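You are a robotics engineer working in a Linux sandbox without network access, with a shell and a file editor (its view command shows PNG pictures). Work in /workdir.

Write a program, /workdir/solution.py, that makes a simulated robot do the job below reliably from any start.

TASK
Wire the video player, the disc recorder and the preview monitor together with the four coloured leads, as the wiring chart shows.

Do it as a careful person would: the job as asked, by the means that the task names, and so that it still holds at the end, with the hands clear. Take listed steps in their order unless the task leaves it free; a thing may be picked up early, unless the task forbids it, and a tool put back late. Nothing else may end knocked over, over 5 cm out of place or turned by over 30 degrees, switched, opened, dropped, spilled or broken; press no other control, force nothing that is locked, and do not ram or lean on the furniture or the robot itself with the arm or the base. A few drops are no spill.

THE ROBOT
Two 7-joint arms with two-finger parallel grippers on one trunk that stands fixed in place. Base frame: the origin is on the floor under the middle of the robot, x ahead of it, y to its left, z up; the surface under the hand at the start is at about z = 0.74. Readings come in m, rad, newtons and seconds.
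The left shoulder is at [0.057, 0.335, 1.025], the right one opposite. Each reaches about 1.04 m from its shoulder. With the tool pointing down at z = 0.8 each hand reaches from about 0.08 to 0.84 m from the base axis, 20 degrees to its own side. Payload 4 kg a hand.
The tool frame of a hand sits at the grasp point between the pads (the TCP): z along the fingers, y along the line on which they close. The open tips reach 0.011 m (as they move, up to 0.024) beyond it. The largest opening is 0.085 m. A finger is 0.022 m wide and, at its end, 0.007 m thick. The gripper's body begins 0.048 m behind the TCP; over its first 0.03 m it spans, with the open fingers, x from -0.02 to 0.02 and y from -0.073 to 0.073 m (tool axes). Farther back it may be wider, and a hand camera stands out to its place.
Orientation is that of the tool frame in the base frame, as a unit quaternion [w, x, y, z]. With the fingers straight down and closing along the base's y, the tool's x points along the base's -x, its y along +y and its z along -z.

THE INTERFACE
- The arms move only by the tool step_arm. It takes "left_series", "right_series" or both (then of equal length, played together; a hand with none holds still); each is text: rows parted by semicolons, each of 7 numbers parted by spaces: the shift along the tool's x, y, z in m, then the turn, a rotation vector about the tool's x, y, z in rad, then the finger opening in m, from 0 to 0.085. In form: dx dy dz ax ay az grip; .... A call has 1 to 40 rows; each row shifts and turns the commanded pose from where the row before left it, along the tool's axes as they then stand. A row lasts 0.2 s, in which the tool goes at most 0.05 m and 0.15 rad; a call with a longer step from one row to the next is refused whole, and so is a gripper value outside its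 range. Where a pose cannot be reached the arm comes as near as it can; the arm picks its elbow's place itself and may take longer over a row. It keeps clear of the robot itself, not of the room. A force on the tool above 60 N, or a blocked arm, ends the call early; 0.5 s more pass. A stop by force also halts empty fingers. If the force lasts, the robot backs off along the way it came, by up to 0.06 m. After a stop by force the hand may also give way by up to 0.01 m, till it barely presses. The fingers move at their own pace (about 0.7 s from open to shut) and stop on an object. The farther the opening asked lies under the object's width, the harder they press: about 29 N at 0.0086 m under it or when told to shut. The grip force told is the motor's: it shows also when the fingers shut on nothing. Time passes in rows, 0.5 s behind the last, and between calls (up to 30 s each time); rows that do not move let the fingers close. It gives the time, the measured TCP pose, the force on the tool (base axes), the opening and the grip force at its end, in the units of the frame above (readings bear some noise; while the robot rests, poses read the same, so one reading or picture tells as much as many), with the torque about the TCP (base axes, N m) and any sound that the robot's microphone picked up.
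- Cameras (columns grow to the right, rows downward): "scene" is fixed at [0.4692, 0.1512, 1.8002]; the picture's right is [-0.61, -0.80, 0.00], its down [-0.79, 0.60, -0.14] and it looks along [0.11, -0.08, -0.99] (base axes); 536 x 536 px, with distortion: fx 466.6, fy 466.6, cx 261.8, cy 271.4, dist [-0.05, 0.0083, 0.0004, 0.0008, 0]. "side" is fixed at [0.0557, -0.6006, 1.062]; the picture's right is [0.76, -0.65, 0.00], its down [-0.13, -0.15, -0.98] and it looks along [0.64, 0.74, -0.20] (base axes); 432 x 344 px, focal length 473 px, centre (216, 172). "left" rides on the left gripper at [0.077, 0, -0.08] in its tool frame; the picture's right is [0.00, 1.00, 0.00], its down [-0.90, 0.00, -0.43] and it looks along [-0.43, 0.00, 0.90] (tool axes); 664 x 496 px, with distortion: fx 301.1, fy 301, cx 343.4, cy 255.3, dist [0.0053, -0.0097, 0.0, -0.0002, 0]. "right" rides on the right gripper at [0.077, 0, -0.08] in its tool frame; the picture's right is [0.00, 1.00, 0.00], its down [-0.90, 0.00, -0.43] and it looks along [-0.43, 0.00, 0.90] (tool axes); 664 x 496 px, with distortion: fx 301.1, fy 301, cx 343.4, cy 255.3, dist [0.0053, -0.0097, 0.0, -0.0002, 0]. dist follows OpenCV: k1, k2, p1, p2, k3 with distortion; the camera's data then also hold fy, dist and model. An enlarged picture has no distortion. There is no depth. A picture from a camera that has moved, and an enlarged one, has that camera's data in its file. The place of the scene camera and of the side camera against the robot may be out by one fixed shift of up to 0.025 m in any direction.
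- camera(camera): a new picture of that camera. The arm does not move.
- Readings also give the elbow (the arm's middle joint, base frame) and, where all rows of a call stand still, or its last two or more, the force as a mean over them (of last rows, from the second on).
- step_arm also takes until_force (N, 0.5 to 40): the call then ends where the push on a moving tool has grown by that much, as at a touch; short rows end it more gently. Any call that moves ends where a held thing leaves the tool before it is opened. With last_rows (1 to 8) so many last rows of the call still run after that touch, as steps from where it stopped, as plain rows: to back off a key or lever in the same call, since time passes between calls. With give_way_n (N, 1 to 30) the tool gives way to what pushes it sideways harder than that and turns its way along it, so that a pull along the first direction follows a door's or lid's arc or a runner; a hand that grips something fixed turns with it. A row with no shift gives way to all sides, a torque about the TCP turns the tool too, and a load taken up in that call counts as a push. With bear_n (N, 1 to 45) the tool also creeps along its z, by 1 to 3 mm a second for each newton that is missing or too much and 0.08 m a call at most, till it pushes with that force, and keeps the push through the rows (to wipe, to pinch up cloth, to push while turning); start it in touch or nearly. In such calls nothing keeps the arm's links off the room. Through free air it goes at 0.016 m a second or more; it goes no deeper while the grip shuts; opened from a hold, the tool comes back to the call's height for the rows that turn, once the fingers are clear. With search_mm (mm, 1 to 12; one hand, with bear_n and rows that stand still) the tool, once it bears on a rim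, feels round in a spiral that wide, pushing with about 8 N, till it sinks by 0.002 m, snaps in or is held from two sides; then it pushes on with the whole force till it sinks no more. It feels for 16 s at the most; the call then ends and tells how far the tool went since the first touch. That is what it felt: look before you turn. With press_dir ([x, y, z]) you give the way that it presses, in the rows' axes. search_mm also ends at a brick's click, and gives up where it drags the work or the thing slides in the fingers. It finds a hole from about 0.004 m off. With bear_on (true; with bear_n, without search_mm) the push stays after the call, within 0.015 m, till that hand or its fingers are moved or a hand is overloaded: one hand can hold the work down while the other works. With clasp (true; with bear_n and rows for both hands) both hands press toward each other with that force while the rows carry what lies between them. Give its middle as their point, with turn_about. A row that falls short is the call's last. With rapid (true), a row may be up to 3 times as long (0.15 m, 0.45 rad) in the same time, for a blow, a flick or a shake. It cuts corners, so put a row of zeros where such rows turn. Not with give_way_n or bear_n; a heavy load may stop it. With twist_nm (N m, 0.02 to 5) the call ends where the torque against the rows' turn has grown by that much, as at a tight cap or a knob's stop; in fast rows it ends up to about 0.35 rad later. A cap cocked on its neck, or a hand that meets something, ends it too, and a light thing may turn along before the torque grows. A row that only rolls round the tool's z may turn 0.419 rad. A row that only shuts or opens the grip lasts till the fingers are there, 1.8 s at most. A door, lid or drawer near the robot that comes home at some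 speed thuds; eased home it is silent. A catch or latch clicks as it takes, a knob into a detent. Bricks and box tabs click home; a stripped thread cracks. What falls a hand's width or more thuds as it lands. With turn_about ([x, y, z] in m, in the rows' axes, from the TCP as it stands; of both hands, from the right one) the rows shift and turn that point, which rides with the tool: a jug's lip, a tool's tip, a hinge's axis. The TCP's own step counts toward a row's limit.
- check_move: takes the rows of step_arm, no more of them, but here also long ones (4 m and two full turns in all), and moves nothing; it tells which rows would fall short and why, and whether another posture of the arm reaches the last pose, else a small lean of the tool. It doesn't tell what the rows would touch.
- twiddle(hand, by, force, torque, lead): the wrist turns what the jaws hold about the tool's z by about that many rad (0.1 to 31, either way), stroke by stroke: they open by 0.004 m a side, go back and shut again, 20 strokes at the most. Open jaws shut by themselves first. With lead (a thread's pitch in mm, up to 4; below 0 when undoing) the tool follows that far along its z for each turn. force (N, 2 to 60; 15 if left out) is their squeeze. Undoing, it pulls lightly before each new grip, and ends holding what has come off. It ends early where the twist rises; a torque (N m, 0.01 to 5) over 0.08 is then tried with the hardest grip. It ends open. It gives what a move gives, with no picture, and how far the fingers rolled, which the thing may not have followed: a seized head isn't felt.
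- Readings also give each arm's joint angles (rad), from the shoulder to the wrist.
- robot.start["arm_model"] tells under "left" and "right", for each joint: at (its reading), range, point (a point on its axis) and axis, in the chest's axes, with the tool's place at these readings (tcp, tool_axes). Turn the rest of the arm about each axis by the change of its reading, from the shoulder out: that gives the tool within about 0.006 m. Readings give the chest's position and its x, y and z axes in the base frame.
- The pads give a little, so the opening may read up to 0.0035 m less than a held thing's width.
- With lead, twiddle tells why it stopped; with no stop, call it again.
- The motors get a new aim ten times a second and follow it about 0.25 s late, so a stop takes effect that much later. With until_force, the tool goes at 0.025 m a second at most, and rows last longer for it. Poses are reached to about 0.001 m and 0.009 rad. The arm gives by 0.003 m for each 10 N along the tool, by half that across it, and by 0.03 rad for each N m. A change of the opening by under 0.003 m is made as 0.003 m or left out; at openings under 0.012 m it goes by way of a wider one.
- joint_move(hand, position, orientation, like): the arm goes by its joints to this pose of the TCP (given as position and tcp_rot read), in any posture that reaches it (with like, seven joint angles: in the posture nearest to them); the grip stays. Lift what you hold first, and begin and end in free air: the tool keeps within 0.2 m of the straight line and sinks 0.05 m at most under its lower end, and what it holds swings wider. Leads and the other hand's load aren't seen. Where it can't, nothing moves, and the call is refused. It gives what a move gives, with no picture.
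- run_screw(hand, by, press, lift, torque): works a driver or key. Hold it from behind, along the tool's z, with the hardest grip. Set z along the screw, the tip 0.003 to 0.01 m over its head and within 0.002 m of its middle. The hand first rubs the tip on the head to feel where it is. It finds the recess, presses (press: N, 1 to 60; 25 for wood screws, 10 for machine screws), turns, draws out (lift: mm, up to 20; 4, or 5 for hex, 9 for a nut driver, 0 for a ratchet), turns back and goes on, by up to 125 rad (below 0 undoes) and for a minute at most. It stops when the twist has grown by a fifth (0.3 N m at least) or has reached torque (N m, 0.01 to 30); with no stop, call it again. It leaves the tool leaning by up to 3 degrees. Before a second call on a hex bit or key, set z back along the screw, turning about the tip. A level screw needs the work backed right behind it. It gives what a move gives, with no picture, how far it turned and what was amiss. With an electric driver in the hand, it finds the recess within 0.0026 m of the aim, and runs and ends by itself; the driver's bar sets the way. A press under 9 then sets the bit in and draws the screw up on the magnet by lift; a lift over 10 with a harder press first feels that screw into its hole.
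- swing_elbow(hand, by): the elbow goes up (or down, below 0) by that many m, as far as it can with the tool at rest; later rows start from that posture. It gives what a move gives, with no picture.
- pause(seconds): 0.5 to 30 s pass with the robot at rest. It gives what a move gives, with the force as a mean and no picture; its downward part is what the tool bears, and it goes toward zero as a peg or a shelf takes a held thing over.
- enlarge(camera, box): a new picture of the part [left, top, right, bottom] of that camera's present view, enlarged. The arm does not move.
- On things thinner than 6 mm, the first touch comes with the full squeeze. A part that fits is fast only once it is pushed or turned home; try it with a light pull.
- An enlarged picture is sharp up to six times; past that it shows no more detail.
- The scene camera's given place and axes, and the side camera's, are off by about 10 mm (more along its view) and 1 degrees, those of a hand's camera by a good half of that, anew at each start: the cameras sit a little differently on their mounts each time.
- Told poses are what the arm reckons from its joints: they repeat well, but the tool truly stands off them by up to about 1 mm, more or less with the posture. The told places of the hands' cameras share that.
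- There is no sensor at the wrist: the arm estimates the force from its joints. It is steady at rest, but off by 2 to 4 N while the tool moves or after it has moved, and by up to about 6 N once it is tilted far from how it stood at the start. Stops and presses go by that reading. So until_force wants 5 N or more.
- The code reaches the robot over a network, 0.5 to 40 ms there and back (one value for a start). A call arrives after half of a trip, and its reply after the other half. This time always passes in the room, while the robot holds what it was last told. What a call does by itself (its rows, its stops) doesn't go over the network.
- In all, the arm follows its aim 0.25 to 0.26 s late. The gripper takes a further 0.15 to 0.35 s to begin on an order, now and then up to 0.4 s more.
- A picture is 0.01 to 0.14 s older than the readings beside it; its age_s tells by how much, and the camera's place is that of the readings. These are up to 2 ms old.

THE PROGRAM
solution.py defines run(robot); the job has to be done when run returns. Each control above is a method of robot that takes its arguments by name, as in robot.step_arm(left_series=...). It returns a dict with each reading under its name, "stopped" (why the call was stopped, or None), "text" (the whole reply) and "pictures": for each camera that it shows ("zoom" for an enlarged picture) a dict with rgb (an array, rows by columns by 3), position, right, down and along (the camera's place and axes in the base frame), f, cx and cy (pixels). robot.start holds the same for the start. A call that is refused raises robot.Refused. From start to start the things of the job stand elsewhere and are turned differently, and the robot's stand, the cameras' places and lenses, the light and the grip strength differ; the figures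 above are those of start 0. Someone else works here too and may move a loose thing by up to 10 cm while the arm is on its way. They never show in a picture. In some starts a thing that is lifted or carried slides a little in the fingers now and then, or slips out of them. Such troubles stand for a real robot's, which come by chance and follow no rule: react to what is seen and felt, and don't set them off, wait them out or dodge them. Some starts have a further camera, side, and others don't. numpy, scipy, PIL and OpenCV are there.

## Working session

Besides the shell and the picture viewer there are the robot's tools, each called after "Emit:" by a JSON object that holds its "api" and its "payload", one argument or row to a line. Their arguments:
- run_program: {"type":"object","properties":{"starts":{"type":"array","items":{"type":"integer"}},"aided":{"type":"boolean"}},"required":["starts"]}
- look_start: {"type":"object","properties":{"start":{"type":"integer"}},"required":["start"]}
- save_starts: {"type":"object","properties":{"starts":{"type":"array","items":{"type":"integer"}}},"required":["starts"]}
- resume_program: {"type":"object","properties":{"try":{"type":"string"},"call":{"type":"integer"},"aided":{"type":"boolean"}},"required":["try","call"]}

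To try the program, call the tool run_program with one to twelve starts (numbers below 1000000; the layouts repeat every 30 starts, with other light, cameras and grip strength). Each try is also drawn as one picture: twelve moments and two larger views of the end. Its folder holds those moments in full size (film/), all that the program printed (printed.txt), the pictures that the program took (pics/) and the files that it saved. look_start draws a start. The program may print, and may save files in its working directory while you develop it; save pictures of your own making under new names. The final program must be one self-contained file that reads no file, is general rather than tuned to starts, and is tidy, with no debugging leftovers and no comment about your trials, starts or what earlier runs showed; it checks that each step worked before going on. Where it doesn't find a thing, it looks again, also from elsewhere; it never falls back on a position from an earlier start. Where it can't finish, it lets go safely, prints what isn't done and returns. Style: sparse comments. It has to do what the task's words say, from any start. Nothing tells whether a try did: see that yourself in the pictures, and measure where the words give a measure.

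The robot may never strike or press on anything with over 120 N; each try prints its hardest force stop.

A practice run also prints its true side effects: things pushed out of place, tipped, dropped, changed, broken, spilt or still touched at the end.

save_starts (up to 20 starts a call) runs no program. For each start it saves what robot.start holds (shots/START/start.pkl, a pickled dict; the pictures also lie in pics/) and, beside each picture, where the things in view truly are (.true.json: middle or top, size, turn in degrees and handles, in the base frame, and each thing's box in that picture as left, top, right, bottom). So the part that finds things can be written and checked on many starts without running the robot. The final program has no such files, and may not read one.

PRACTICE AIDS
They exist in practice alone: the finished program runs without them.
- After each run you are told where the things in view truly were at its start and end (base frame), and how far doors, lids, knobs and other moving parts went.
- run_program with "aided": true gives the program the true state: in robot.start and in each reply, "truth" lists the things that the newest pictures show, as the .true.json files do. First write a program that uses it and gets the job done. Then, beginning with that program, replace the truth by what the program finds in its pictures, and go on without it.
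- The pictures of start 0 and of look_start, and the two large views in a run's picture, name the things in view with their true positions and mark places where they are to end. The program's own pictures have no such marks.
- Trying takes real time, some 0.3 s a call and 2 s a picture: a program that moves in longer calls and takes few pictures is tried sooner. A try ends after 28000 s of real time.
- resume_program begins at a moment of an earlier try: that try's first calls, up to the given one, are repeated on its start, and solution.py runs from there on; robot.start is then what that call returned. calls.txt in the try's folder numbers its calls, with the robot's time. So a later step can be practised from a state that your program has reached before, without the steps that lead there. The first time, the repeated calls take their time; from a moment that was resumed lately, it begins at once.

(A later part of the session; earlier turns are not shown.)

```bash
cd /workdir && wc -l src/*.py dev/shim.py && cat src/a_base.py src/b_units.py
```

```text
  250 src/a_base.py
  150 src/b_units.py
  203 src/c_plugs.py
  225 src/d_plan.py
  372 src/e_job.py
   89 dev/shim.py
 1289 total
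"""Wire the video player, the disc recorder and the preview monitor with four phono leads."""
from dataclasses import dataclass
from functools import cached_property
from itertools import product

import cv2
import numpy as np
from scipy.ndimage import gaussian_filter, map_coordinates
from scipy.optimize import least_squares
from scipy.spatial.transform import Rotation

# The wiring chart: lead -> its two sockets as (unit, group, ring colour).
WIRING = {
    "yellow": (("player", "out", "yellow"), ("recorder", "in", "yellow")),
    "white": (("player", "out", "white"), ("recorder", "in", "white")),
    "red": (("player", "out", "red"), ("recorder", "in", "red")),
    "blue": (("recorder", "out", "yellow"), ("monitor", "in", "yellow")),
}

# Width, depth, height of each unit, and its sockets' places to the left of its middle.
SIZES = {"player": (0.36, 0.23, 0.092), "recorder": (0.31, 0.22, 0.078), "monitor": (0.19, 0.24, 0.18)}
SOCKETS = {
    "player": {("in", "yellow"): 0.100, ("in", "white"): 0.064, ("in", "red"): 0.028,
               ("out", "yellow"): -0.040, ("out", "white"): -0.076, ("out", "red"): -0.112},
    "recorder": {("in", "yellow"): 0.125, ("in", "white"): 0.089, ("in", "red"): 0.053,
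                 ("out", "yellow"): -0.019, ("out", "white"): -0.055, ("out", "red"): -0.091},
    "monitor": {("in", "yellow"): 0.050, ("out", "yellow"): -0.030},
}
TABLE_Z = 0.74
SOCKET_Z = TABLE_Z + 0.040
RING_RADIUS = 0.00868

UP = np.array([0.0, 0.0, 1.0])
POSTURE = [-0.5, 0.7, -1.0, 1.6, 0.6, 1.3, 2.4]


class Setback(Exception):
    """A step did not work out."""


def turn(vector):
    return Rotation.from_rotvec(vector).as_matrix()


def heading(yaw):
    return np.array([np.cos(yaw), np.sin(yaw), 0.0])


def leftward(yaw):
    return heading(yaw + np.pi / 2)


def wrap(angle):
    return (angle + np.pi) % (2 * np.pi) - np.pi


def unit_vector(v):
    return v / np.linalg.norm(v, axis=-1, keepdims=True)


def tool_axes(yaw, tilt):
    """Fingers down and tipped forward by tilt, the camera trailing behind them."""
    ahead = heading(yaw)
    return np.column_stack([-np.cos(tilt) * ahead - np.sin(tilt) * UP, leftward(yaw),
                            np.sin(tilt) * ahead - np.cos(tilt) * UP])


def told_camera(picture):
    axes = np.column_stack([picture["right"], picture["down"], picture["along"]])
    return np.asarray(picture["position"], float), Rotation.from_matrix(axes).as_matrix()


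@dataclass
class Pose:
    position: np.ndarray
    yaw: float
    tilt: float

    @cached_property
    def axes(self):
        return tool_axes(self.yaw, self.tilt)

    def shifted(self, by):
        return Pose(self.position + by, self.yaw, self.tilt)

    @staticmethod
    def placing(tool_point, target, yaw, tilt):
        return Pose(target - tool_axes(yaw, tilt) @ tool_point, yaw, tilt)


class View:
    """An undistorted picture of a hand camera, with the camera's mounting error taken out."""

    def __init__(self, picture, arm):
        self.rgb = picture["rgb"]
        self.f, self.centre = picture["f"], np.array([picture["cx"], picture["cy"]])
        self.told = told_camera(picture)
        self.tool_axes = self.told[1] @ arm.camera_axes.T
        self.tool_position = self.told[0] - self.tool_axes @ arm.camera_position
        self.remount(arm.mount_error)

    def remount(self, error):
        self.origin = self.told[0] + self.told[1] @ error[3:]
        self.axes = self.told[1] @ turn(error[:3])

    def project(self, points):
        q = (points - self.origin) @ self.axes
        return self.centre + self.f * q[..., :2] / np.maximum(q[..., 2:], 1e-3)

    def on_plane(self, pixels, point, normal):
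        xy = (pixels - self.centre) / self.f
        rays = np.concatenate([xy, np.ones_like(xy[..., :1])], -1) @ self.axes.T
        return self.origin + rays * ((point - self.origin) @ normal / (rays @ normal))[..., None]

    def pixel_size(self, point):
        return (point - self.origin) @ self.axes[:, 2] / self.f


class Arm:
    def __init__(self, robot, side):
        self.robot, self.side = robot, side
        self.sign = 1 if side == "left" else -1
        self.state = dict(robot.start)
        self.grip = 0.085
        self.aim = self.measured()
        picture = robot.start["pictures"][side]
        position, axes = told_camera(picture)
        self.camera_position = self.aim[1].T @ (position - self.aim[0])
        self.camera_axes = self.aim[1].T @ axes
        self.f, self.centre = picture["f"], np.array([picture["cx"], picture["cy"]])
        self.size = np.array(picture["rgb"].shape[1::-1])
        self.mount_error = np.zeros(6)
        self.parked = False
        self.heard = ""
        self.shoulder = robot.start["chest position"] + np.array(robot.start["arm_model"][side]["point"][1])

    def reading(self, name):
        return np.array(self.state[f"{self.side}_{name}"], float)

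    def measured(self):
        w, x, y, z = self.reading("tcp_rot")
        return self.reading("position"), Rotation.from_quat([x, y, z, w]).as_matrix()

    @property
    def pose(self):
        position, axes = self.aim
        yaw = self.unwound(np.arctan2(-axes[0, 1], axes[1, 1]))
        return Pose(position.copy(), yaw, np.arctan2(axes[:, 2] @ heading(yaw), -axes[2, 2]))

    def unwound(self, yaw):
        """The same heading, within the turn that this wrist can make."""
        return self.sign * (wrap(self.sign * yaw - np.pi / 2) + np.pi / 2)

    def strain(self, pose):
        """Zero for a comfortable pose, and above one where it is hardly in reach."""
        reach = pose.position - 0.31 * pose.axes[:, 2] - self.shoulder
        stretch = np.linalg.norm(reach)
        twist = self.sign * (self.unwound(pose.yaw) - np.arctan2(reach[1], reach[0]))
        return max(0, (stretch - 0.63) / 0.09, (0.38 - stretch) / 0.06, (-0.4 - twist) / 0.7, (twist - 2.2) / 0.8) ** 2

    def path(self, poses, stride, swing=0.12, start=None):
        last = start or self.pose
        for pose in poses:
            shift, tilt = pose.position - last.position, pose.tilt - last.tilt
            yaw = self.unwound(pose.yaw) - self.unwound(last.yaw)
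            count = max(1, int(np.ceil(max(np.linalg.norm(shift) / stride, np.hypot(yaw, tilt) / swing) - 1e-6)))
            for part in np.arange(1, count + 1) / count:
                yield Pose(last.position + part * shift, last.yaw + part * yaw, last.tilt + part * tilt)
            last = pose

    def series(self, poses, stride, swing=0.12):
        (position, axes), rows = self.aim, []
        for pose in self.path(poses, stride, swing):
            shift, turned = axes.T @ (pose.position - position), Rotation.from_matrix(axes.T @ pose.axes).as_rotvec()
            position, axes = pose.position, pose.axes
            rows.append((" ".join(f"{v:.6f}" for v in (*shift, *turned, self.grip)), position, axes))
        return rows

    def reaches(self, poses):
        rows = self.series(poses, stride=0.5, swing=0.8)
        try:
            reply = self.robot.check_move(**{f"{self.side}_series": "; ".join(row[0] for row in rows)})
        except self.robot.Refused:
            return False
        return "fall short" not in reply["text"]

    def step(self, series, **options):
        reply = self.robot.step_arm(**{f"{self.side}_series": series}, **options)
        self.state.update(reply)
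        self.heard += "".join(line for line in reply["text"].splitlines() if line.startswith("heard"))
        return reply

    def move(self, *poses, stride=0.04, slack=0.006, **options):
        """Goes through the poses; gives the reason if the move was stopped or ended more than slack short."""
        rows = self.series(poses, stride)
        self.parked = False
        for first in range(0, len(rows), 40):
            part = rows[first:first + 40]
            reply = self.step("; ".join(row[0] for row in part), **options)
            position, axes = self.measured()
            self.aim = part[-1][1:]
            if reply["stopped"] or np.linalg.norm(position - self.aim[0]) > slack:
                self.aim = position, axes
                return reply["stopped"] or "fell short"
        return None

    def go(self, *poses, **options):
        stopped = self.move(*poses, **options)
        if stopped:
            raise Setback(f"the {self.side} hand was stopped: {stopped}")

    def set_grip(self, width):
        self.grip = width
        self.step(f"0 0 0 0 0 0 {width:.4f}")
        return float(self.reading("grip_width"))

    def take_posture(self, pose):
        """Goes to the pose by the joints, with the elbow up and out."""
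        x, y, z, w = Rotation.from_matrix(pose.axes).as_quat()
        try:
            self.state.update(self.robot.joint_move(hand=self.side, position=pose.position.tolist(),
                                                    orientation=[w, x, y, z], like=POSTURE))
        except self.robot.Refused:
            return False
        arrived = np.linalg.norm(self.measured()[0] - pose.position) < 0.004
        self.aim = (pose.position.copy(), pose.axes) if arrived else self.measured()
        return arrived

    def facing(self, target, yaw, tilt, distance, rise=0.0):
        """The pose from which the camera sees the target, rise rad off its axis away from the fingers."""
        sight = self.camera_axes @ [0, -np.sin(rise), np.cos(rise)]
        return Pose.placing(self.camera_position + distance * sight, target, yaw, tilt)

    def picture(self, box):
        reply = self.robot.enlarge(camera=self.side, box=[int(v) for v in box])
        return View(reply["pictures"]["zoom"], self)

    def look_at(self, points, margin):
        """An enlarged picture that holds the points, with so many metres round them."""
        position, axes = self.measured()
        told = axes @ self.camera_axes
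        origin = position + axes @ self.camera_position + told @ self.mount_error[3:]
        q = (np.atleast_2d(points) - origin) @ told @ turn(self.mount_error[:3])
        depth = np.maximum(q[:, 2:], 0.02)
        low = (self.centre + self.f * (q[:, :2] - margin) / depth).min(0)
        high = (self.centre + self.f * (q[:, :2] + margin) / depth).max(0)
        low, high = np.clip(low, 0, self.size), np.clip(high, 0, self.size)
        half = self.size / 2 * max(((high - low) / self.size).max(), 1 / 6)
        middle = np.clip((low + high) / 2, half, self.size - half)
        return self.picture(np.round([*middle - half, *middle + half]))


@dataclass
class Ring:
    kind: tuple
    pixel: np.ndarray
    edge: np.ndarray
    view: View


@dataclass
class Unit:
    """A unit, by the middle of its socket panel at socket height and the way the plugs go in."""
    name: str
    origin: np.ndarray
    yaw: float

    def socket(self, kind):
        return self.origin + SOCKETS[self.name][kind] * leftward(self.yaw)

    def sockets(self):
        return np.array([self.socket(kind) for kind in SOCKETS[self.name]])

    def corners(self, margin=0.0):
        width, depth, height = SIZES[self.name]
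        return np.array([self.origin + a * heading(self.yaw) + b * leftward(self.yaw) + (c + TABLE_Z - SOCKET_Z) * UP
                         for a in (-margin, depth + margin) for b in (-width / 2 - margin, width / 2 + margin)
                         for c in (0, height + margin)])

    def distance(self, points):
        width, depth, height = SIZES[self.name]
        local = (points - self.origin) @ turn(UP * self.yaw) - [depth / 2, 0, height / 2 + TABLE_Z - SOCKET_Z]
        return np.linalg.norm(np.maximum(np.abs(local) - np.array([depth, width, height]) / 2, 0), axis=-1)


def sample(image, pixels):
    return map_coordinates(image, [pixels[..., 1], pixels[..., 0]], order=1, mode="nearest")


def find_rings(view):
    """The sockets' coloured rings: bright ellipses with a dark hole, outlined in black."""
    rgb = cv2.GaussianBlur(view.rgb.astype(np.float32), (0, 0), 0.6)
    value = rgb.max(2)
    layers = [value > level for level in (70, 90, 110, 130, 150, 170, 190)]
    layers += [rgb[..., 0] - rgb[..., 2] > level for level in (50, 80)]
    rings = []
    for layer in layers:
        contours, tree = cv2.findContours(layer.astype(np.uint8), cv2.RETR_CCOMP, cv2.CHAIN_APPROX_NONE)
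        for index, contour in enumerate(contours):
            if len(contour) < 36 or tree[0][index][3] >= 0:
                continue
            pixel, spans, angle = cv2.fitEllipse(contour)
            pixel, spans = np.array(pixel), np.array(spans) + 1
            if not 0.3 * spans[1] < spans[0] or spans[1] > 200:
                continue
            if any(np.linalg.norm(pixel - ring.pixel) < spans[0] / 2 for ring in rings):
                continue
            frame = turn(UP * np.radians(angle))[:2, :2] * spans / 2
            radii = np.linalg.norm((contour[:, 0] - pixel) @ np.linalg.inv(frame).T, axis=1)
            if radii.std() > 0.015 + 0.7 / spans[0]:
                continue
            around = np.linspace(0, 2 * np.pi, 40, endpoint=False)
            spokes = np.column_stack([np.cos(around), np.sin(around)]) @ frame.T
            r, g, b = (np.median(sample(rgb[..., c], pixel + 0.62 * spokes)) for c in range(3))
            inner = np.sort(sample(value, pixel + 0.5 * spokes))[4]
            if sample(value, pixel + 0.06 * spokes).mean() > 0.6 * r or inner < 0.75 * max(r, g) or r < 0.85 * g:
                continue
            colour = "white" if b > 0.72 * r else "yellow" if g > 0.55 * r else "red"
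            ground = np.median(sample(value, pixel + 1.3 * spokes))
            steps = np.linspace(0.75, 1.15, 81)
            slope = np.gradient(sample(value, pixel + spokes[:, None] * steps[:, None]), axis=1)
            slope = cv2.GaussianBlur(slope, (0, 1), 250 / spans[1])
            edge = pixel + spokes * steps[slope.argmin(1), None]
            rings.append(Ring(("out" if ground > 0.65 * r else "in", colour), pixel, edge, view))
    return rings


def ring_place(ring):
    """Where a ring is, if at a socket's height it has a socket's size."""
    place = ring.view.on_plane(ring.pixel, UP * SOCKET_Z, UP)
    span = np.linalg.norm(ring.edge[:20] - ring.edge[20:], axis=1).max()
    radius = span / 2 * ring.view.pixel_size(place)
    return place if 0.8 < radius / RING_RADIUS < 1.35 else None


def arrange_units(sightings):
    """Matches sighted sockets, each (kind, place, viewpoint), with the units' patterns."""
    matches = []
    for name, pattern in SOCKETS.items():
        for kind_a, a, viewpoint in sightings:
            for kind_b, b, _ in sightings:
                span = pattern.get(kind_a, -1) - pattern.get(kind_b, 1)
                if span < 0.07 or abs(np.linalg.norm(a - b) / span - 1) > 0.08:
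                    continue
                yaw = np.arctan2(b[0] - a[0], a[1] - b[1])
                unit = Unit(name, (a + b - (pattern[kind_a] + pattern[kind_b]) * leftward(yaw)) / 2, yaw)
                found = {kind for kind, place, _ in sightings
                         if kind in pattern and np.linalg.norm(place - unit.socket(kind)) < 0.012}
                if len(found) >= min(4, len(pattern)) and (a - viewpoint) @ heading(yaw) > 0:
                    matches.append((len(found) + span, unit))
    panels = []
    for _, unit in sorted(matches, key=lambda match: -match[0]):
        if all(np.linalg.norm(unit.origin - other.origin) > 0.18 for other in panels):
            panels.append(unit)
    monitors = [unit for unit in panels if unit.name == "monitor"]
    decks = [unit for unit in panels if unit.name != "monitor"]
    if len(monitors) != 1 or len(decks) != 2:
        return None
    # The two decks have much the same panel; the recorder is the one next to the monitor.
    decks.sort(key=lambda unit: np.linalg.norm(unit.origin - monitors[0].origin))
    units = {"monitor": monitors[0]}
    for name, deck in zip(("recorder", "player"), decks):
        shift = np.mean(list(SOCKETS[deck.name].values())) - np.mean(list(SOCKETS[name].values()))
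        units[name] = Unit(name, deck.origin + shift * leftward(deck.yaw), deck.yaw)
    return units


def rings_of(unit, view, tolerance=0.03):
    """The rings in the view that lie where the unit's sockets are expected."""
    rings = []
    for ring in find_rings(view):
        place = ring_place(ring)
        if place is not None and ring.kind in SOCKETS[unit.name]:
            if np.linalg.norm(place - unit.socket(ring.kind)) < tolerance:
                rings.append(ring)
    return rings


def fit_unit(unit, rings, mount_error=None):
    """Fits the unit's pose to the rings' edges, and the camera's mount too if one is given."""
    views = {id(ring.view): ring.view for ring in rings}.values()

    def unpack(x):
        return Unit(unit.name, np.array([*unit.origin[:2] + x[:2], SOCKET_Z + x[2]]), unit.yaw + x[3])

    def misses(x):
        trial = unpack(x)
        for view in views if mount_error is not None else ():
            view.remount(x[5:])
        edges = [ring.view.on_plane(ring.edge, trial.origin, heading(trial.yaw)) - trial.socket(ring.kind)
                 for ring in rings]
        return np.linalg.norm(np.concatenate(edges), axis=1) - RING_RADIUS - x[4]

    spread = np.array([0.05, 0.05, 0.002, 0.012, 0.00001])
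    start = np.zeros(5)
    if mount_error is not None:
        spread = np.array([0.05, 0.05, 0.0001, 0.1, 0.00003] + [0.01] * 3 + [0.006] * 3)
        start = np.r_[start, mount_error]
    fit = least_squares(lambda x: np.r_[np.arcsinh(misses(x) / 0.0005), x / spread], start, x_scale=spread)
    return unpack(fit.x), fit.x[5:], np.median(np.abs(misses(fit.x)))
```

```bash
cd /workdir && cat src/c_plugs.py src/d_plan.py
```

```text
# A plug's convex parts, each as circles (place along the axis, radius).
BOOT = ((-0.027, 0.00292), (-0.0147, 0.0044))
BODY = ((-0.0147, 0.00584), (-0.014, 0.00618), (0.011, 0.00618), (0.013, 0.00516))
PIN = ((0.013, 0.0016), (0.027, 0.0016))
CORD = ((-0.040, 0.0022), (-0.027, 0.0022))
PLUG_RADIUS = 0.0061
TIP = 0.027
SEAT = 0.013


@dataclass
class Plug:
    """A plug by its middle and its axes, of which the first runs towards the pin."""
    colour: str
    centre: np.ndarray
    axes: np.ndarray

    @property
    def yaw(self):
        return np.arctan2(self.axes[1, 0], self.axes[0, 0])

    def point(self, along):
        return self.centre + along * self.axes[:, 0]

    def moved(self, x):
        return Plug(self.colour, self.centre + self.axes @ x[:3], self.axes @ turn([0, x[3], x[4]]))

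    def carried(self, position, axes):
        return Plug(self.colour, position + axes @ self.centre, axes @ self.axes)

    def relative_to(self, position, axes):
        return Plug(self.colour, axes.T @ (self.centre - position), axes.T @ self.axes)


def tint(rgb, colour):
    """A grey picture in which things of that colour are bright."""
    r, g, b = np.moveaxis(rgb.astype(np.float32), 2, 0)
    return {"yellow": np.minimum(r, g) - b, "red": r - g, "blue": b - r, "white": np.minimum(r, b)}[colour]


def outline(view, plug):
    """Points on the plug's outline in the view, in the plug's axes, and the outward normals in the picture."""
    around = np.linspace(0, 2 * np.pi, 48, endpoint=False)
    parts = []
    for part in (BOOT, BODY, PIN, CORD):
        local = np.concatenate([np.column_stack([0 * around + s, r * np.cos(around), r * np.sin(around)])
                                for s, r in part])
        pixels = view.project(plug.centre + local @ plug.axes.T).astype(np.float32)
        hull = cv2.convexHull(pixels, returnPoints=False)[:, 0]
        parts.append((local[hull], pixels[hull]))
    spacing = 0.0005 / view.pixel_size(plug.centre)
    points, normals = [], []
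    for local, pixels in parts[:2]:
        edges = np.roll(pixels, -1, 0) - pixels
        run = np.r_[0, np.cumsum(np.linalg.norm(edges, axis=1))]
        for place in np.arange(0, run[-1], spacing):
            i = np.searchsorted(run, place, side="right") - 1
            part = (place - run[i]) / (run[i + 1] - run[i])
            pixel = tuple(map(float, pixels[i] + part * edges[i]))
            if all(other is pixels or cv2.pointPolygonTest(other, pixel, True) < -spacing for _, other in parts):
                points.append(local[i] + part * (local[(i + 1) % len(local)] - local[i]))
                normals.append([edges[i, 1], -edges[i, 0]])
    return np.array(points), unit_vector(np.array(normals))


def plug_edges(view, plug, window, skip):
    """For points of the outline: their places on the plug, normals, the strongest edge near each, and its strength."""
    size = view.pixel_size(plug.centre)
    local, normals = outline(view, plug)
    keep = (local[:, 0] < skip[0]) | (local[:, 0] > skip[1])
    local, normals = local[keep], normals[keep]
    steps = np.arange(-window, window, 0.00004) / size
    lines = view.project(plug.centre + local @ plug.axes.T)[:, None] + normals[:, None] * steps[:, None]
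    rgb = np.dstack([sample(view.rgb[..., c].astype(np.float32), lines) for c in range(3)])
    rgb = gaussian_filter(rgb, (0.5, max(4, 0.8 * size / 0.00004), 0), order=(0, 1, 0), mode="nearest") * -10
    fall = np.maximum(tint(rgb, plug.colour), 0) + 0.4 * np.linalg.norm(rgb, axis=2)
    best = (fall * (1 - 0.4 * (steps * size / window) ** 2)).argmax(1)
    rows = np.arange(len(lines))
    return local, normals, lines[rows, best], np.clip(fall[rows, best] / max(8, 0.4 * np.median(fall.max(1))), 0, 1)


def fit_plug(view, plug, spread, skip=(1, 1), start=(0, 0, 0, 0, 0)):
    """Fits the outline, but for the stretch to skip, to the picture's edges.

    The spread tells how far shift (3), pitch and yaw may be off. Gives the plug and the share of its outline
    that was found, at the sides or at the ends if that is less.
    """
    size = view.pixel_size(plug.centre)
    spread = np.r_[spread, 0.00015]
    x = np.r_[start, 0.0]
    for window in (0.003, 0.0015, 0.0008, 0.0008):
        trial = plug.moved(x)
        local, normals, edges, strength = plug_edges(view, trial, window, skip)
        ends = np.abs(normals @ unit_vector(view.project(trial.point(0.01)) - view.project(trial.centre))) > 0.5

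        def misses(x):
            trial = plug.moved(x)
            return ((view.project(trial.centre + local @ trial.axes.T) - edges) * normals).sum(1) * size + x[5]

        slopes = np.column_stack([misses(x + step) - misses(x) for step in np.diag(spread) / 100]) * 100
        for _ in range(5):
            miss = misses(x)
            weights = strength * np.where(ends, 1, 0.3) / (1 + (4 * miss / window) ** 2) / 0.0004 ** 2
            x -= spread * np.linalg.solve(slopes.T * weights @ slopes + np.eye(6), slopes.T * weights @ miss + x / spread)
    found = (np.abs(misses(x)) < 0.00035) & (strength > 0.6)
    return plug.moved(x), min(found[side].sum() / max(side.sum(), 1) for side in (ends, ~ends))


def seat_gap(view, plug):
    """How far a plug stands out of its socket, by where along its axis the socket's ring is seen."""
    value = cv2.GaussianBlur(view.rgb.max(2).astype(np.float32), (0, 0), 0.8)
    around = np.radians(np.arange(-15, 196, 5))
    spokes = np.column_stack([np.cos(around), np.sin(around)]) @ plug.axes[:, 1:].T
    gaps = np.arange(-0.003, 0.014, 0.0001)
    centres = plug.point(SEAT + gaps[:, None, None])
    inner, outer = (sample(value, view.project(centres + (RING_RADIUS + r) * spokes)) for r in (-0.0004, 0.0004))
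    return gaps[((inner - outer) / (inner + outer + 20)).mean(1).argmax()]


class Plan:
    """A view redrawn from above at a millimetre a pixel, with the leads told apart by colour."""

    def __init__(self, view, hidden):
        self.viewpoint = view.origin
        height, width = view.rgb.shape[:2]
        level = (TABLE_Z + PLUG_RADIUS) * UP
        frame = view.on_plane(np.array([[0, 0], [width, 0], [0, height], [width, height]]), level, UP)
        self.corner = np.maximum(frame.min(0), view.origin - 0.5)
        columns, rows = (1000 * (np.minimum(frame.max(0), view.origin + 0.5) - self.corner))[:2].astype(int)
        pixels = view.project(self.place(np.dstack(np.meshgrid(range(columns), range(rows))))).astype(np.float32)
        clear = np.ones((height, width), np.uint8)
        for solid in hidden:
            cv2.fillConvexPoly(clear, cv2.convexHull(view.project(solid).clip(-9999, 9999).astype(np.int32)), 0)
        self.seen = cv2.remap(clear, pixels, None, cv2.INTER_NEAREST) > 0
        blur = max(0.5, 0.0004 / view.pixel_size(frame.mean(0)))
        rgb = cv2.remap(cv2.GaussianBlur(view.rgb, (0, 0), blur), pixels, None, cv2.INTER_LINEAR).astype(np.float32)
        rgb /= np.maximum(np.median(rgb[self.seen], axis=0), 1) if self.seen.any() else 255
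        rgb[~self.seen] = 1
        r, g, b = np.moveaxis(rgb, 2, 0)
        value, grey = rgb.max(2), rgb.min(2)
        vivid = (grey < 0.75 * value) & (value > 0.6)
        ground = cv2.dilate(cv2.medianBlur(np.clip(grey * 120, 0, 255).astype(np.uint8), 61), np.ones((31, 31))) / 120
        kinds = {"blue": vivid & (b == value), "red": vivid & (r == value) & (g < 0.62 * r),
                 "yellow": vivid & (b == grey) & (g >= 0.62 * r), "white": ~vivid & (grey > 1.08 * ground)}
        self.masks = {}
        for colour, kind in kinds.items():
            strength = tint(rgb, colour) - (0.9 * ground if colour == "white" else 0)
            mask = kind & (strength > 0.5 * cv2.dilate(strength.astype(np.float32), np.ones((7, 7))))
            _, labels, stats, _ = cv2.connectedComponentsWithStats(mask.astype(np.uint8))
            self.masks[colour] = (mask & (stats[labels, cv2.CC_STAT_AREA] > 50)).astype(np.uint8)
        self.points = {colour: self.place(np.argwhere(mask)[::4, ::-1]) for colour, mask in self.masks.items()}

    def place(self, pixels):
        return self.corner + 0.001 * pixels @ np.eye(2, 3)

    def covers(self, colour, points):
        return sample(self.masks[colour].astype(np.float32), 1000 * (points - self.corner))

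    def cord(self, plug):
        """Places along the plug's cord, a centimetre apart, each as a plug that points the same way round."""
        place, yaw, places = plug.point(BOOT[0][0]), plug.yaw, []
        bends = np.radians(sorted(range(-36, 37, 4), key=abs))
        for _ in range(10):
            ways = np.array([heading(yaw + bend) for bend in bends])
            cover = self.covers(plug.colour, place - np.arange(0.004, 0.025, 0.002)[:, None, None] * ways).mean(0)
            if cover.max() < 0.3:
                break
            yaw += np.average(bends, weights=cover > 0.9 * cover.max())
            place = place - 0.01 * heading(yaw)
            places.append(Plug(plug.colour, place, turn(UP * yaw)))
        return places

    def plugs(self, colour):
        """The plugs of that colour, as (match, plug), the best first."""
        along, across = (v.ravel() for v in np.mgrid[-33:24:2, -10:11:2])
        body = (np.abs(along + 1) < 13) & (np.abs(across) < 5)
        tail = (along < -15) & (across == 0)
        ahead = (along > 16) & (np.abs(across) > 1) & (np.abs(across) < 7)
        beside = (along < 12) & (np.abs(across) > np.where(along < -19, 5, 9))
        regions = np.array([region / region.sum() for region in (body, tail, ahead, beside)]).T
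        yaws = np.radians(np.arange(0, 360, 5))
        pattern = np.array([np.column_stack([along, across]) @ turn(UP * yaw)[:2, :2].T for yaw in yaws])
        mask = self.masks[colour]
        unknown = np.maximum.reduce([~self.seen, *self.masks.values()])
        field = np.where(mask, 1, 0.4 * unknown).astype(np.float32)
        depth = cv2.distanceTransform(mask, cv2.DIST_L2, 5)
        spots = np.argwhere((depth > 3.9) & (depth < 11) & (depth > cv2.dilate(depth, np.ones((5, 5))) - 0.7))[:, ::-1]
        spots = spots[::1 + len(spots) // 1000]
        filled = np.array([sample(field, spot + pattern) @ regions for spot in spots]).reshape(-1, len(yaws), 4)
        matches = filled[..., 0] * np.sqrt(filled[..., 1]) * (1 - filled[..., 2]) * (1 - filled[..., 3])
        return distinct([(row.max(), Plug(colour, self.place(spot), turn(UP * yaws[row.argmax()])))
                         for spot, row in zip(spots, matches) if row.max() > 0.64])


def distinct(entries):
    """Of entries that begin with a match and a plug, the best for each place."""
    found = []
    for entry in sorted(entries, key=lambda entry: -entry[0]):
        if all(np.linalg.norm(entry[1].centre - other[1].centre) > 0.022 for other in found):
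            found.append(entry)
    return found


# The nearly shut hand as balls (x, y, z, radius) in the tool frame.
HAND = np.array([(0, 0, -0.10, 0.04), (0, 0, -0.15, 0.047), (0, 0, -0.20, 0.047), (0, 0, -0.26, 0.05),
                 (0.085, 0, -0.095, 0.024)]
                + [(x, side * y, z, radius) for side in (1, -1) for x, y, z, radius in (
                    (0, 0.010, 0.012, 0.011), (0, 0.018, -0.015, 0.015), (0, 0.034, -0.05, 0.02),
                    (-0.046, 0.01, -0.097, 0.015), (0.06, 0.03, -0.155, 0.025))])
PAD_CORNER = np.array([0.011, 0.0, 0.0237])
OPENING = 0.022
HOVER = 0.07
CORD_SPAN = 0.33


@dataclass
class Sighting:
    plug: Plug
    plan: Plan


@dataclass
class Move:
    """Takes a plug, or its cord, and brings it into a socket or to a better place on the table."""
    cost: float
    arm: Arm
    plug: Plug
    grasp: Pose
    release: Pose
    socket: tuple = None
    by_cord: bool = False

    @property
    def kind(self):
        return self.arm.side, self.socket, self.by_cord


def grasp_of(plug, tilt, backwards=False, rise=0.0015):
    """The pose that holds the plug's rear half, so that the fingers stay short of the panel."""
    yaw = plug.yaw + np.pi * backwards
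    corner = plug.centre - (0.010 if backwards else 0.012) * heading(yaw)
    corner[2] += rise - PLUG_RADIUS
    return Pose.placing(PAD_CORNER, corner, yaw, tilt)


def carrying(grasp, plug, goal):
    """The pose in which the plug, taken with that grasp, lies at the goal."""
    held = grasp.axes.T @ (plug.centre - grasp.position)
    return Pose.placing(held, goal.centre, grasp.yaw + goal.yaw - plug.yaw, grasp.tilt)


def clutter(plug, plans, own_width=0.0095):
    """How much of other cords lies where the fingers come down; from 1 on they would meet one."""
    total = 0.0
    for plan in plans:
        for colour, points in plan.points.items():
            along, across = ((points - plug.centre) @ plug.axes[:, :2]).T
            near = (np.abs(across) > own_width) | (colour != plug.colour)
            under = near & (np.abs(along + 0.009) < 0.009) & (np.abs(across) < 0.019)
            beside = near & (np.abs(along + 0.004) < 0.018) & (np.abs(across) < 0.022)
            across_it = near & (np.abs(along + 0.004) < 0.018) & (np.abs(across) < 0.004)
            total += under.sum() / 4 + beside.sum() / 60 + across_it.sum() / 5
    return min(total, 2.0)


class Bench:
    """What is known of the units and the plugs, and the choice of the next move."""

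    def __init__(self, arms):
        self.arms = arms
        self.units = {}
        self.seated = {}
        self.tried = []

    def open_sockets(self, colour):
        return [socket for socket in WIRING[colour] if socket not in self.seated]

    def seat(self, socket, colour):
        unit = self.units[socket[0]]
        return Plug(colour, unit.socket(socket[1:]) - SEAT * heading(unit.yaw), turn(UP * unit.yaw))

    def hidden(self):
        """The solids that hide the table or could be taken for loose plugs."""
        solids = [unit.corners(0.008) for unit in self.units.values()]
        box = np.array([(a, b, c) for a in (-0.03, 0.013) for b in (-0.011, 0.011) for c in (-0.01, 0.01)])
        for socket, colour in self.seated.items():
            plug = self.seat(socket, colour)
            solids.append(plug.centre + box @ plug.axes.T)
        return solids

    def clearance(self, pose):
        centres = pose.position + HAND[:, :3] @ pose.axes.T
        gaps = [unit.distance(centres) for unit in self.units.values()]
        for socket, colour in self.seated.items():
            axis = self.seat(socket, colour).point(np.array([[0.005], [-0.01], [-0.025]]))
            gaps.append(np.linalg.norm(centres[:, None] - axis, axis=2).min(1) - PLUG_RADIUS)
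        return (np.array(gaps) - HAND[:, 3]).min() if gaps else 1.0

    def route(self, arm, goal, start=None):
        """Waypoints to the goal, as low as keeps the hand off the leads and the units."""
        start = start or arm.pose
        margin = min(0.02, self.clearance(start), self.clearance(goal)) - 0.002
        for height in TABLE_Z + np.array([0.09, 0.13, 0.18, 0.24]):
            poses = [end.shifted(UP * max(0, height - end.position[2])) for end in (start, goal)] + [goal]
            if all(self.clearance(pose) > margin for pose in arm.path(poses, 0.03, 0.25, start)):
                break
        return poses

    def look_pose(self, seat_pose, socket, side=1):
        """Above and a little beside the socket, from where the camera sees it past the plug in the hand."""
        unit = self.units[socket[0]]
        side *= np.sign(np.mean(list(SOCKETS[unit.name].values())) - SOCKETS[unit.name][socket[1:]])
        return seat_pose.shifted(0.065 * UP - 0.04 * heading(unit.yaw) + side * 0.022 * leftward(unit.yaw))

    def effort(self, arm, *poses):
        """What it costs the arm to take these poses; infinite if the hand would touch something."""
        strain = max(arm.strain(pose) for pose in poses)
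        if strain > 1.6:
            return np.inf
        gap = min(self.clearance(pose) for pose in poses)
        return np.inf if gap < 0.003 else 0.5 * strain + (strain > 1) + 100 * max(0, 0.006 - gap)

    def insertions(self, plug, socket):
        seat = self.seat(socket, plug.colour)
        for tilt in np.radians([22, 28]):
            grasp = grasp_of(plug, tilt)
            release = carrying(grasp, plug, seat)
            for arm in self.arms:
                cost = self.effort(arm, grasp, grasp.shifted(HOVER * UP), release) + 0.1 * tilt
                if cost < np.inf:
                    yield Move(cost + np.linalg.norm(seat.centre - plug.centre), arm, plug, grasp, release, socket)

    def anchor_distance(self, colour, point):
        """How far the point is from the lead's seated end, if it has one."""
        return max((np.linalg.norm(self.seat(socket, colour).point(-TIP) - point)
                    for socket in WIRING[colour] if socket in self.seated), default=0.0)

    def prospect(self, plug, socket, plans):
        """How bad a place on the table is for a plug that is to go into the socket."""
        room = min(unit.distance(plug.centre) for unit in self.units.values())
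        if not 0.07 < room < 0.21 or self.anchor_distance(plug.colour, plug.point(-TIP)) > CORD_SPAN:
            return np.inf
        others = [points for plan in plans for colour, points in plan.points.items() if colour != plug.colour]
        space = np.linalg.norm(np.concatenate(others) - plug.centre, axis=1).min(initial=0.045)
        distance = np.linalg.norm(self.seat(socket, plug.colour).centre - plug.centre)
        return 60 * (0.045 - space) + min((move.cost for move in self.insertions(plug, socket)), default=2 + 5 * distance)

    def relays(self, plug, socket, plans):
        """Ways to lay the plug down where it can be taken better."""
        seat, goals = self.seat(socket, plug.colour), []
        for back, aside, bend in product((0.10, 0.14, 0.18), np.arange(-0.28, 0.29, 0.04), (0, 0.8, -0.8, 1.6, -1.6)):
            goal = seat.moved(np.array([-back, aside, TABLE_Z + PLUG_RADIUS - SOCKET_Z, 0, bend]))
            goals.append((self.prospect(goal, socket, plans) + 0.2 * abs(bend), goal))
        for arm, backwards, tilt in product(self.arms, (False, True), np.radians([5, 22])):
            grasp = grasp_of(plug, tilt, backwards)
            effort = self.effort(arm, grasp, grasp.shifted(HOVER * UP)) + 0.2 * backwards
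            moves = []
            for cost, goal in goals:
                if cost + effort < np.inf:
                    release = carrying(grasp, plug, goal).shifted(0.003 * UP)
                    moves.append(Move(cost + effort + self.effort(arm, release), arm, plug, grasp, release))
            yield from sorted(moves, key=lambda move: move.cost)[:2]

    def drags(self, sighting, socket, plans):
        """Ways to draw the plug into the open by its cord."""
        plug, moves = sighting.plug, []
        for place in sighting.plan.cord(plug)[1::2]:
            trail = np.linalg.norm(place.centre - plug.centre)
            cost = 2 * clutter(place, [sighting.plan], 0.006) + 5 * trail
            grasps = [(self.effort(arm, grasp, grasp.shifted(HOVER * UP)), arm, grasp) for arm in self.arms
                      for grasp in (grasp_of(place, 0.05, backwards, 0.0) for backwards in (False, True))]
            effort, arm, grasp = min(grasps, key=lambda option: option[0])
            for length, bend in product((0.05, 0.09), (0, 0.6, -0.6, 1.2, -1.2)) if effort < np.inf else ():
                end = place.centre - length * heading(place.yaw + bend)
                way = unit_vector(plug.centre - end)
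                axes = turn(UP * np.arctan2(way[1], way[0]))
                release = carrying(grasp, place, Plug(plug.colour, end + 0.005 * UP, axes))
                outcome = self.prospect(Plug(plug.colour, end + trail * way, axes), socket, plans)
                if self.anchor_distance(plug.colour, end) < CORD_SPAN - trail:
                    total = cost + effort + outcome + self.effort(arm, release)
                    moves.append(Move(total, arm, place, grasp, release, by_cord=True))
        return sorted(moves, key=lambda move: move.cost)[:6]

    def urgency(self, sighting, sightings):
        """Lower for plugs to take first: of a lead that is begun, or that will not come to lie on other plugs."""
        colour = sighting.plug.colour
        if len(self.open_sockets(colour)) == 1:
            return 0.0
        ends = [self.seat(socket, colour).point(-0.08) - (SOCKET_Z - TABLE_Z) * UP for socket in WIRING[colour]]
        span, cost = np.linalg.norm(ends[0] - ends[1]), 3.0
        for other in sightings:
            if other.plug.colour != colour:
                cost += 0.4 * (sum(np.linalg.norm(other.plug.centre - end) for end in ends) < span + 0.09)
            elif other is not sighting:
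                cost += 0.3 * clutter(other.plug, [other.plan])
        return cost

    def tangle(self, plug, socket, sightings):
        """A price for leading the cord across the lead's other plug, or for a loop that would stay in it."""
        seats = {end: self.seat(end, plug.colour).centre for end in WIRING[plug.colour]}
        outward = unit_vector(2 * seats[socket] - sum(seats.values()))
        for other in (sighting.plug for sighting in sightings):
            if other.colour == plug.colour and other is not plug:
                side = np.sign((plug.centre - other.centre) @ outward)
                lead = side * (seats[socket] - other.centre) @ outward
                return 1.0 * (side < 0) + np.interp(lead, (0.03, 0.09), (2.0, 0.0))
        return 0.0

    def moves(self, sightings, plans, roundabout):
        """The moves on offer, the best first; roundabout adds those that only better a plug's place."""
        moves = []
        for sighting in sightings:
            plug = sighting.plug
            urgency, crowd = self.urgency(sighting, sightings), clutter(plug, [sighting.plan])
            tangles = {socket: self.tangle(plug, socket, sightings) for socket in self.open_sockets(plug.colour)}
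            offers = [(move, tangles[socket]) for socket in tangles for move in self.insertions(plug, socket)]
            if roundabout:
                socket = min(tangles, key=tangles.get)
                offers += [(move, 0.7 + tangles[socket]) for move in self.relays(plug, socket, plans)]
                offers += [(move, 5.0) for move in self.drags(sighting, socket, plans)]
            for move, extra in offers:
                repeats = sum(1 if kind == move.kind else 0.5 for colour, centre, kind in self.tried
                              if colour == plug.colour and np.linalg.norm(centre - move.plug.centre) < 0.02)
                move.cost += urgency + extra + 2 * repeats + (0 if move.by_cord else crowd + 3.5 * (crowd >= 1))
                moves.append(move)
        return sorted((move for move in moves if move.cost < np.inf), key=lambda move: move.cost)
```

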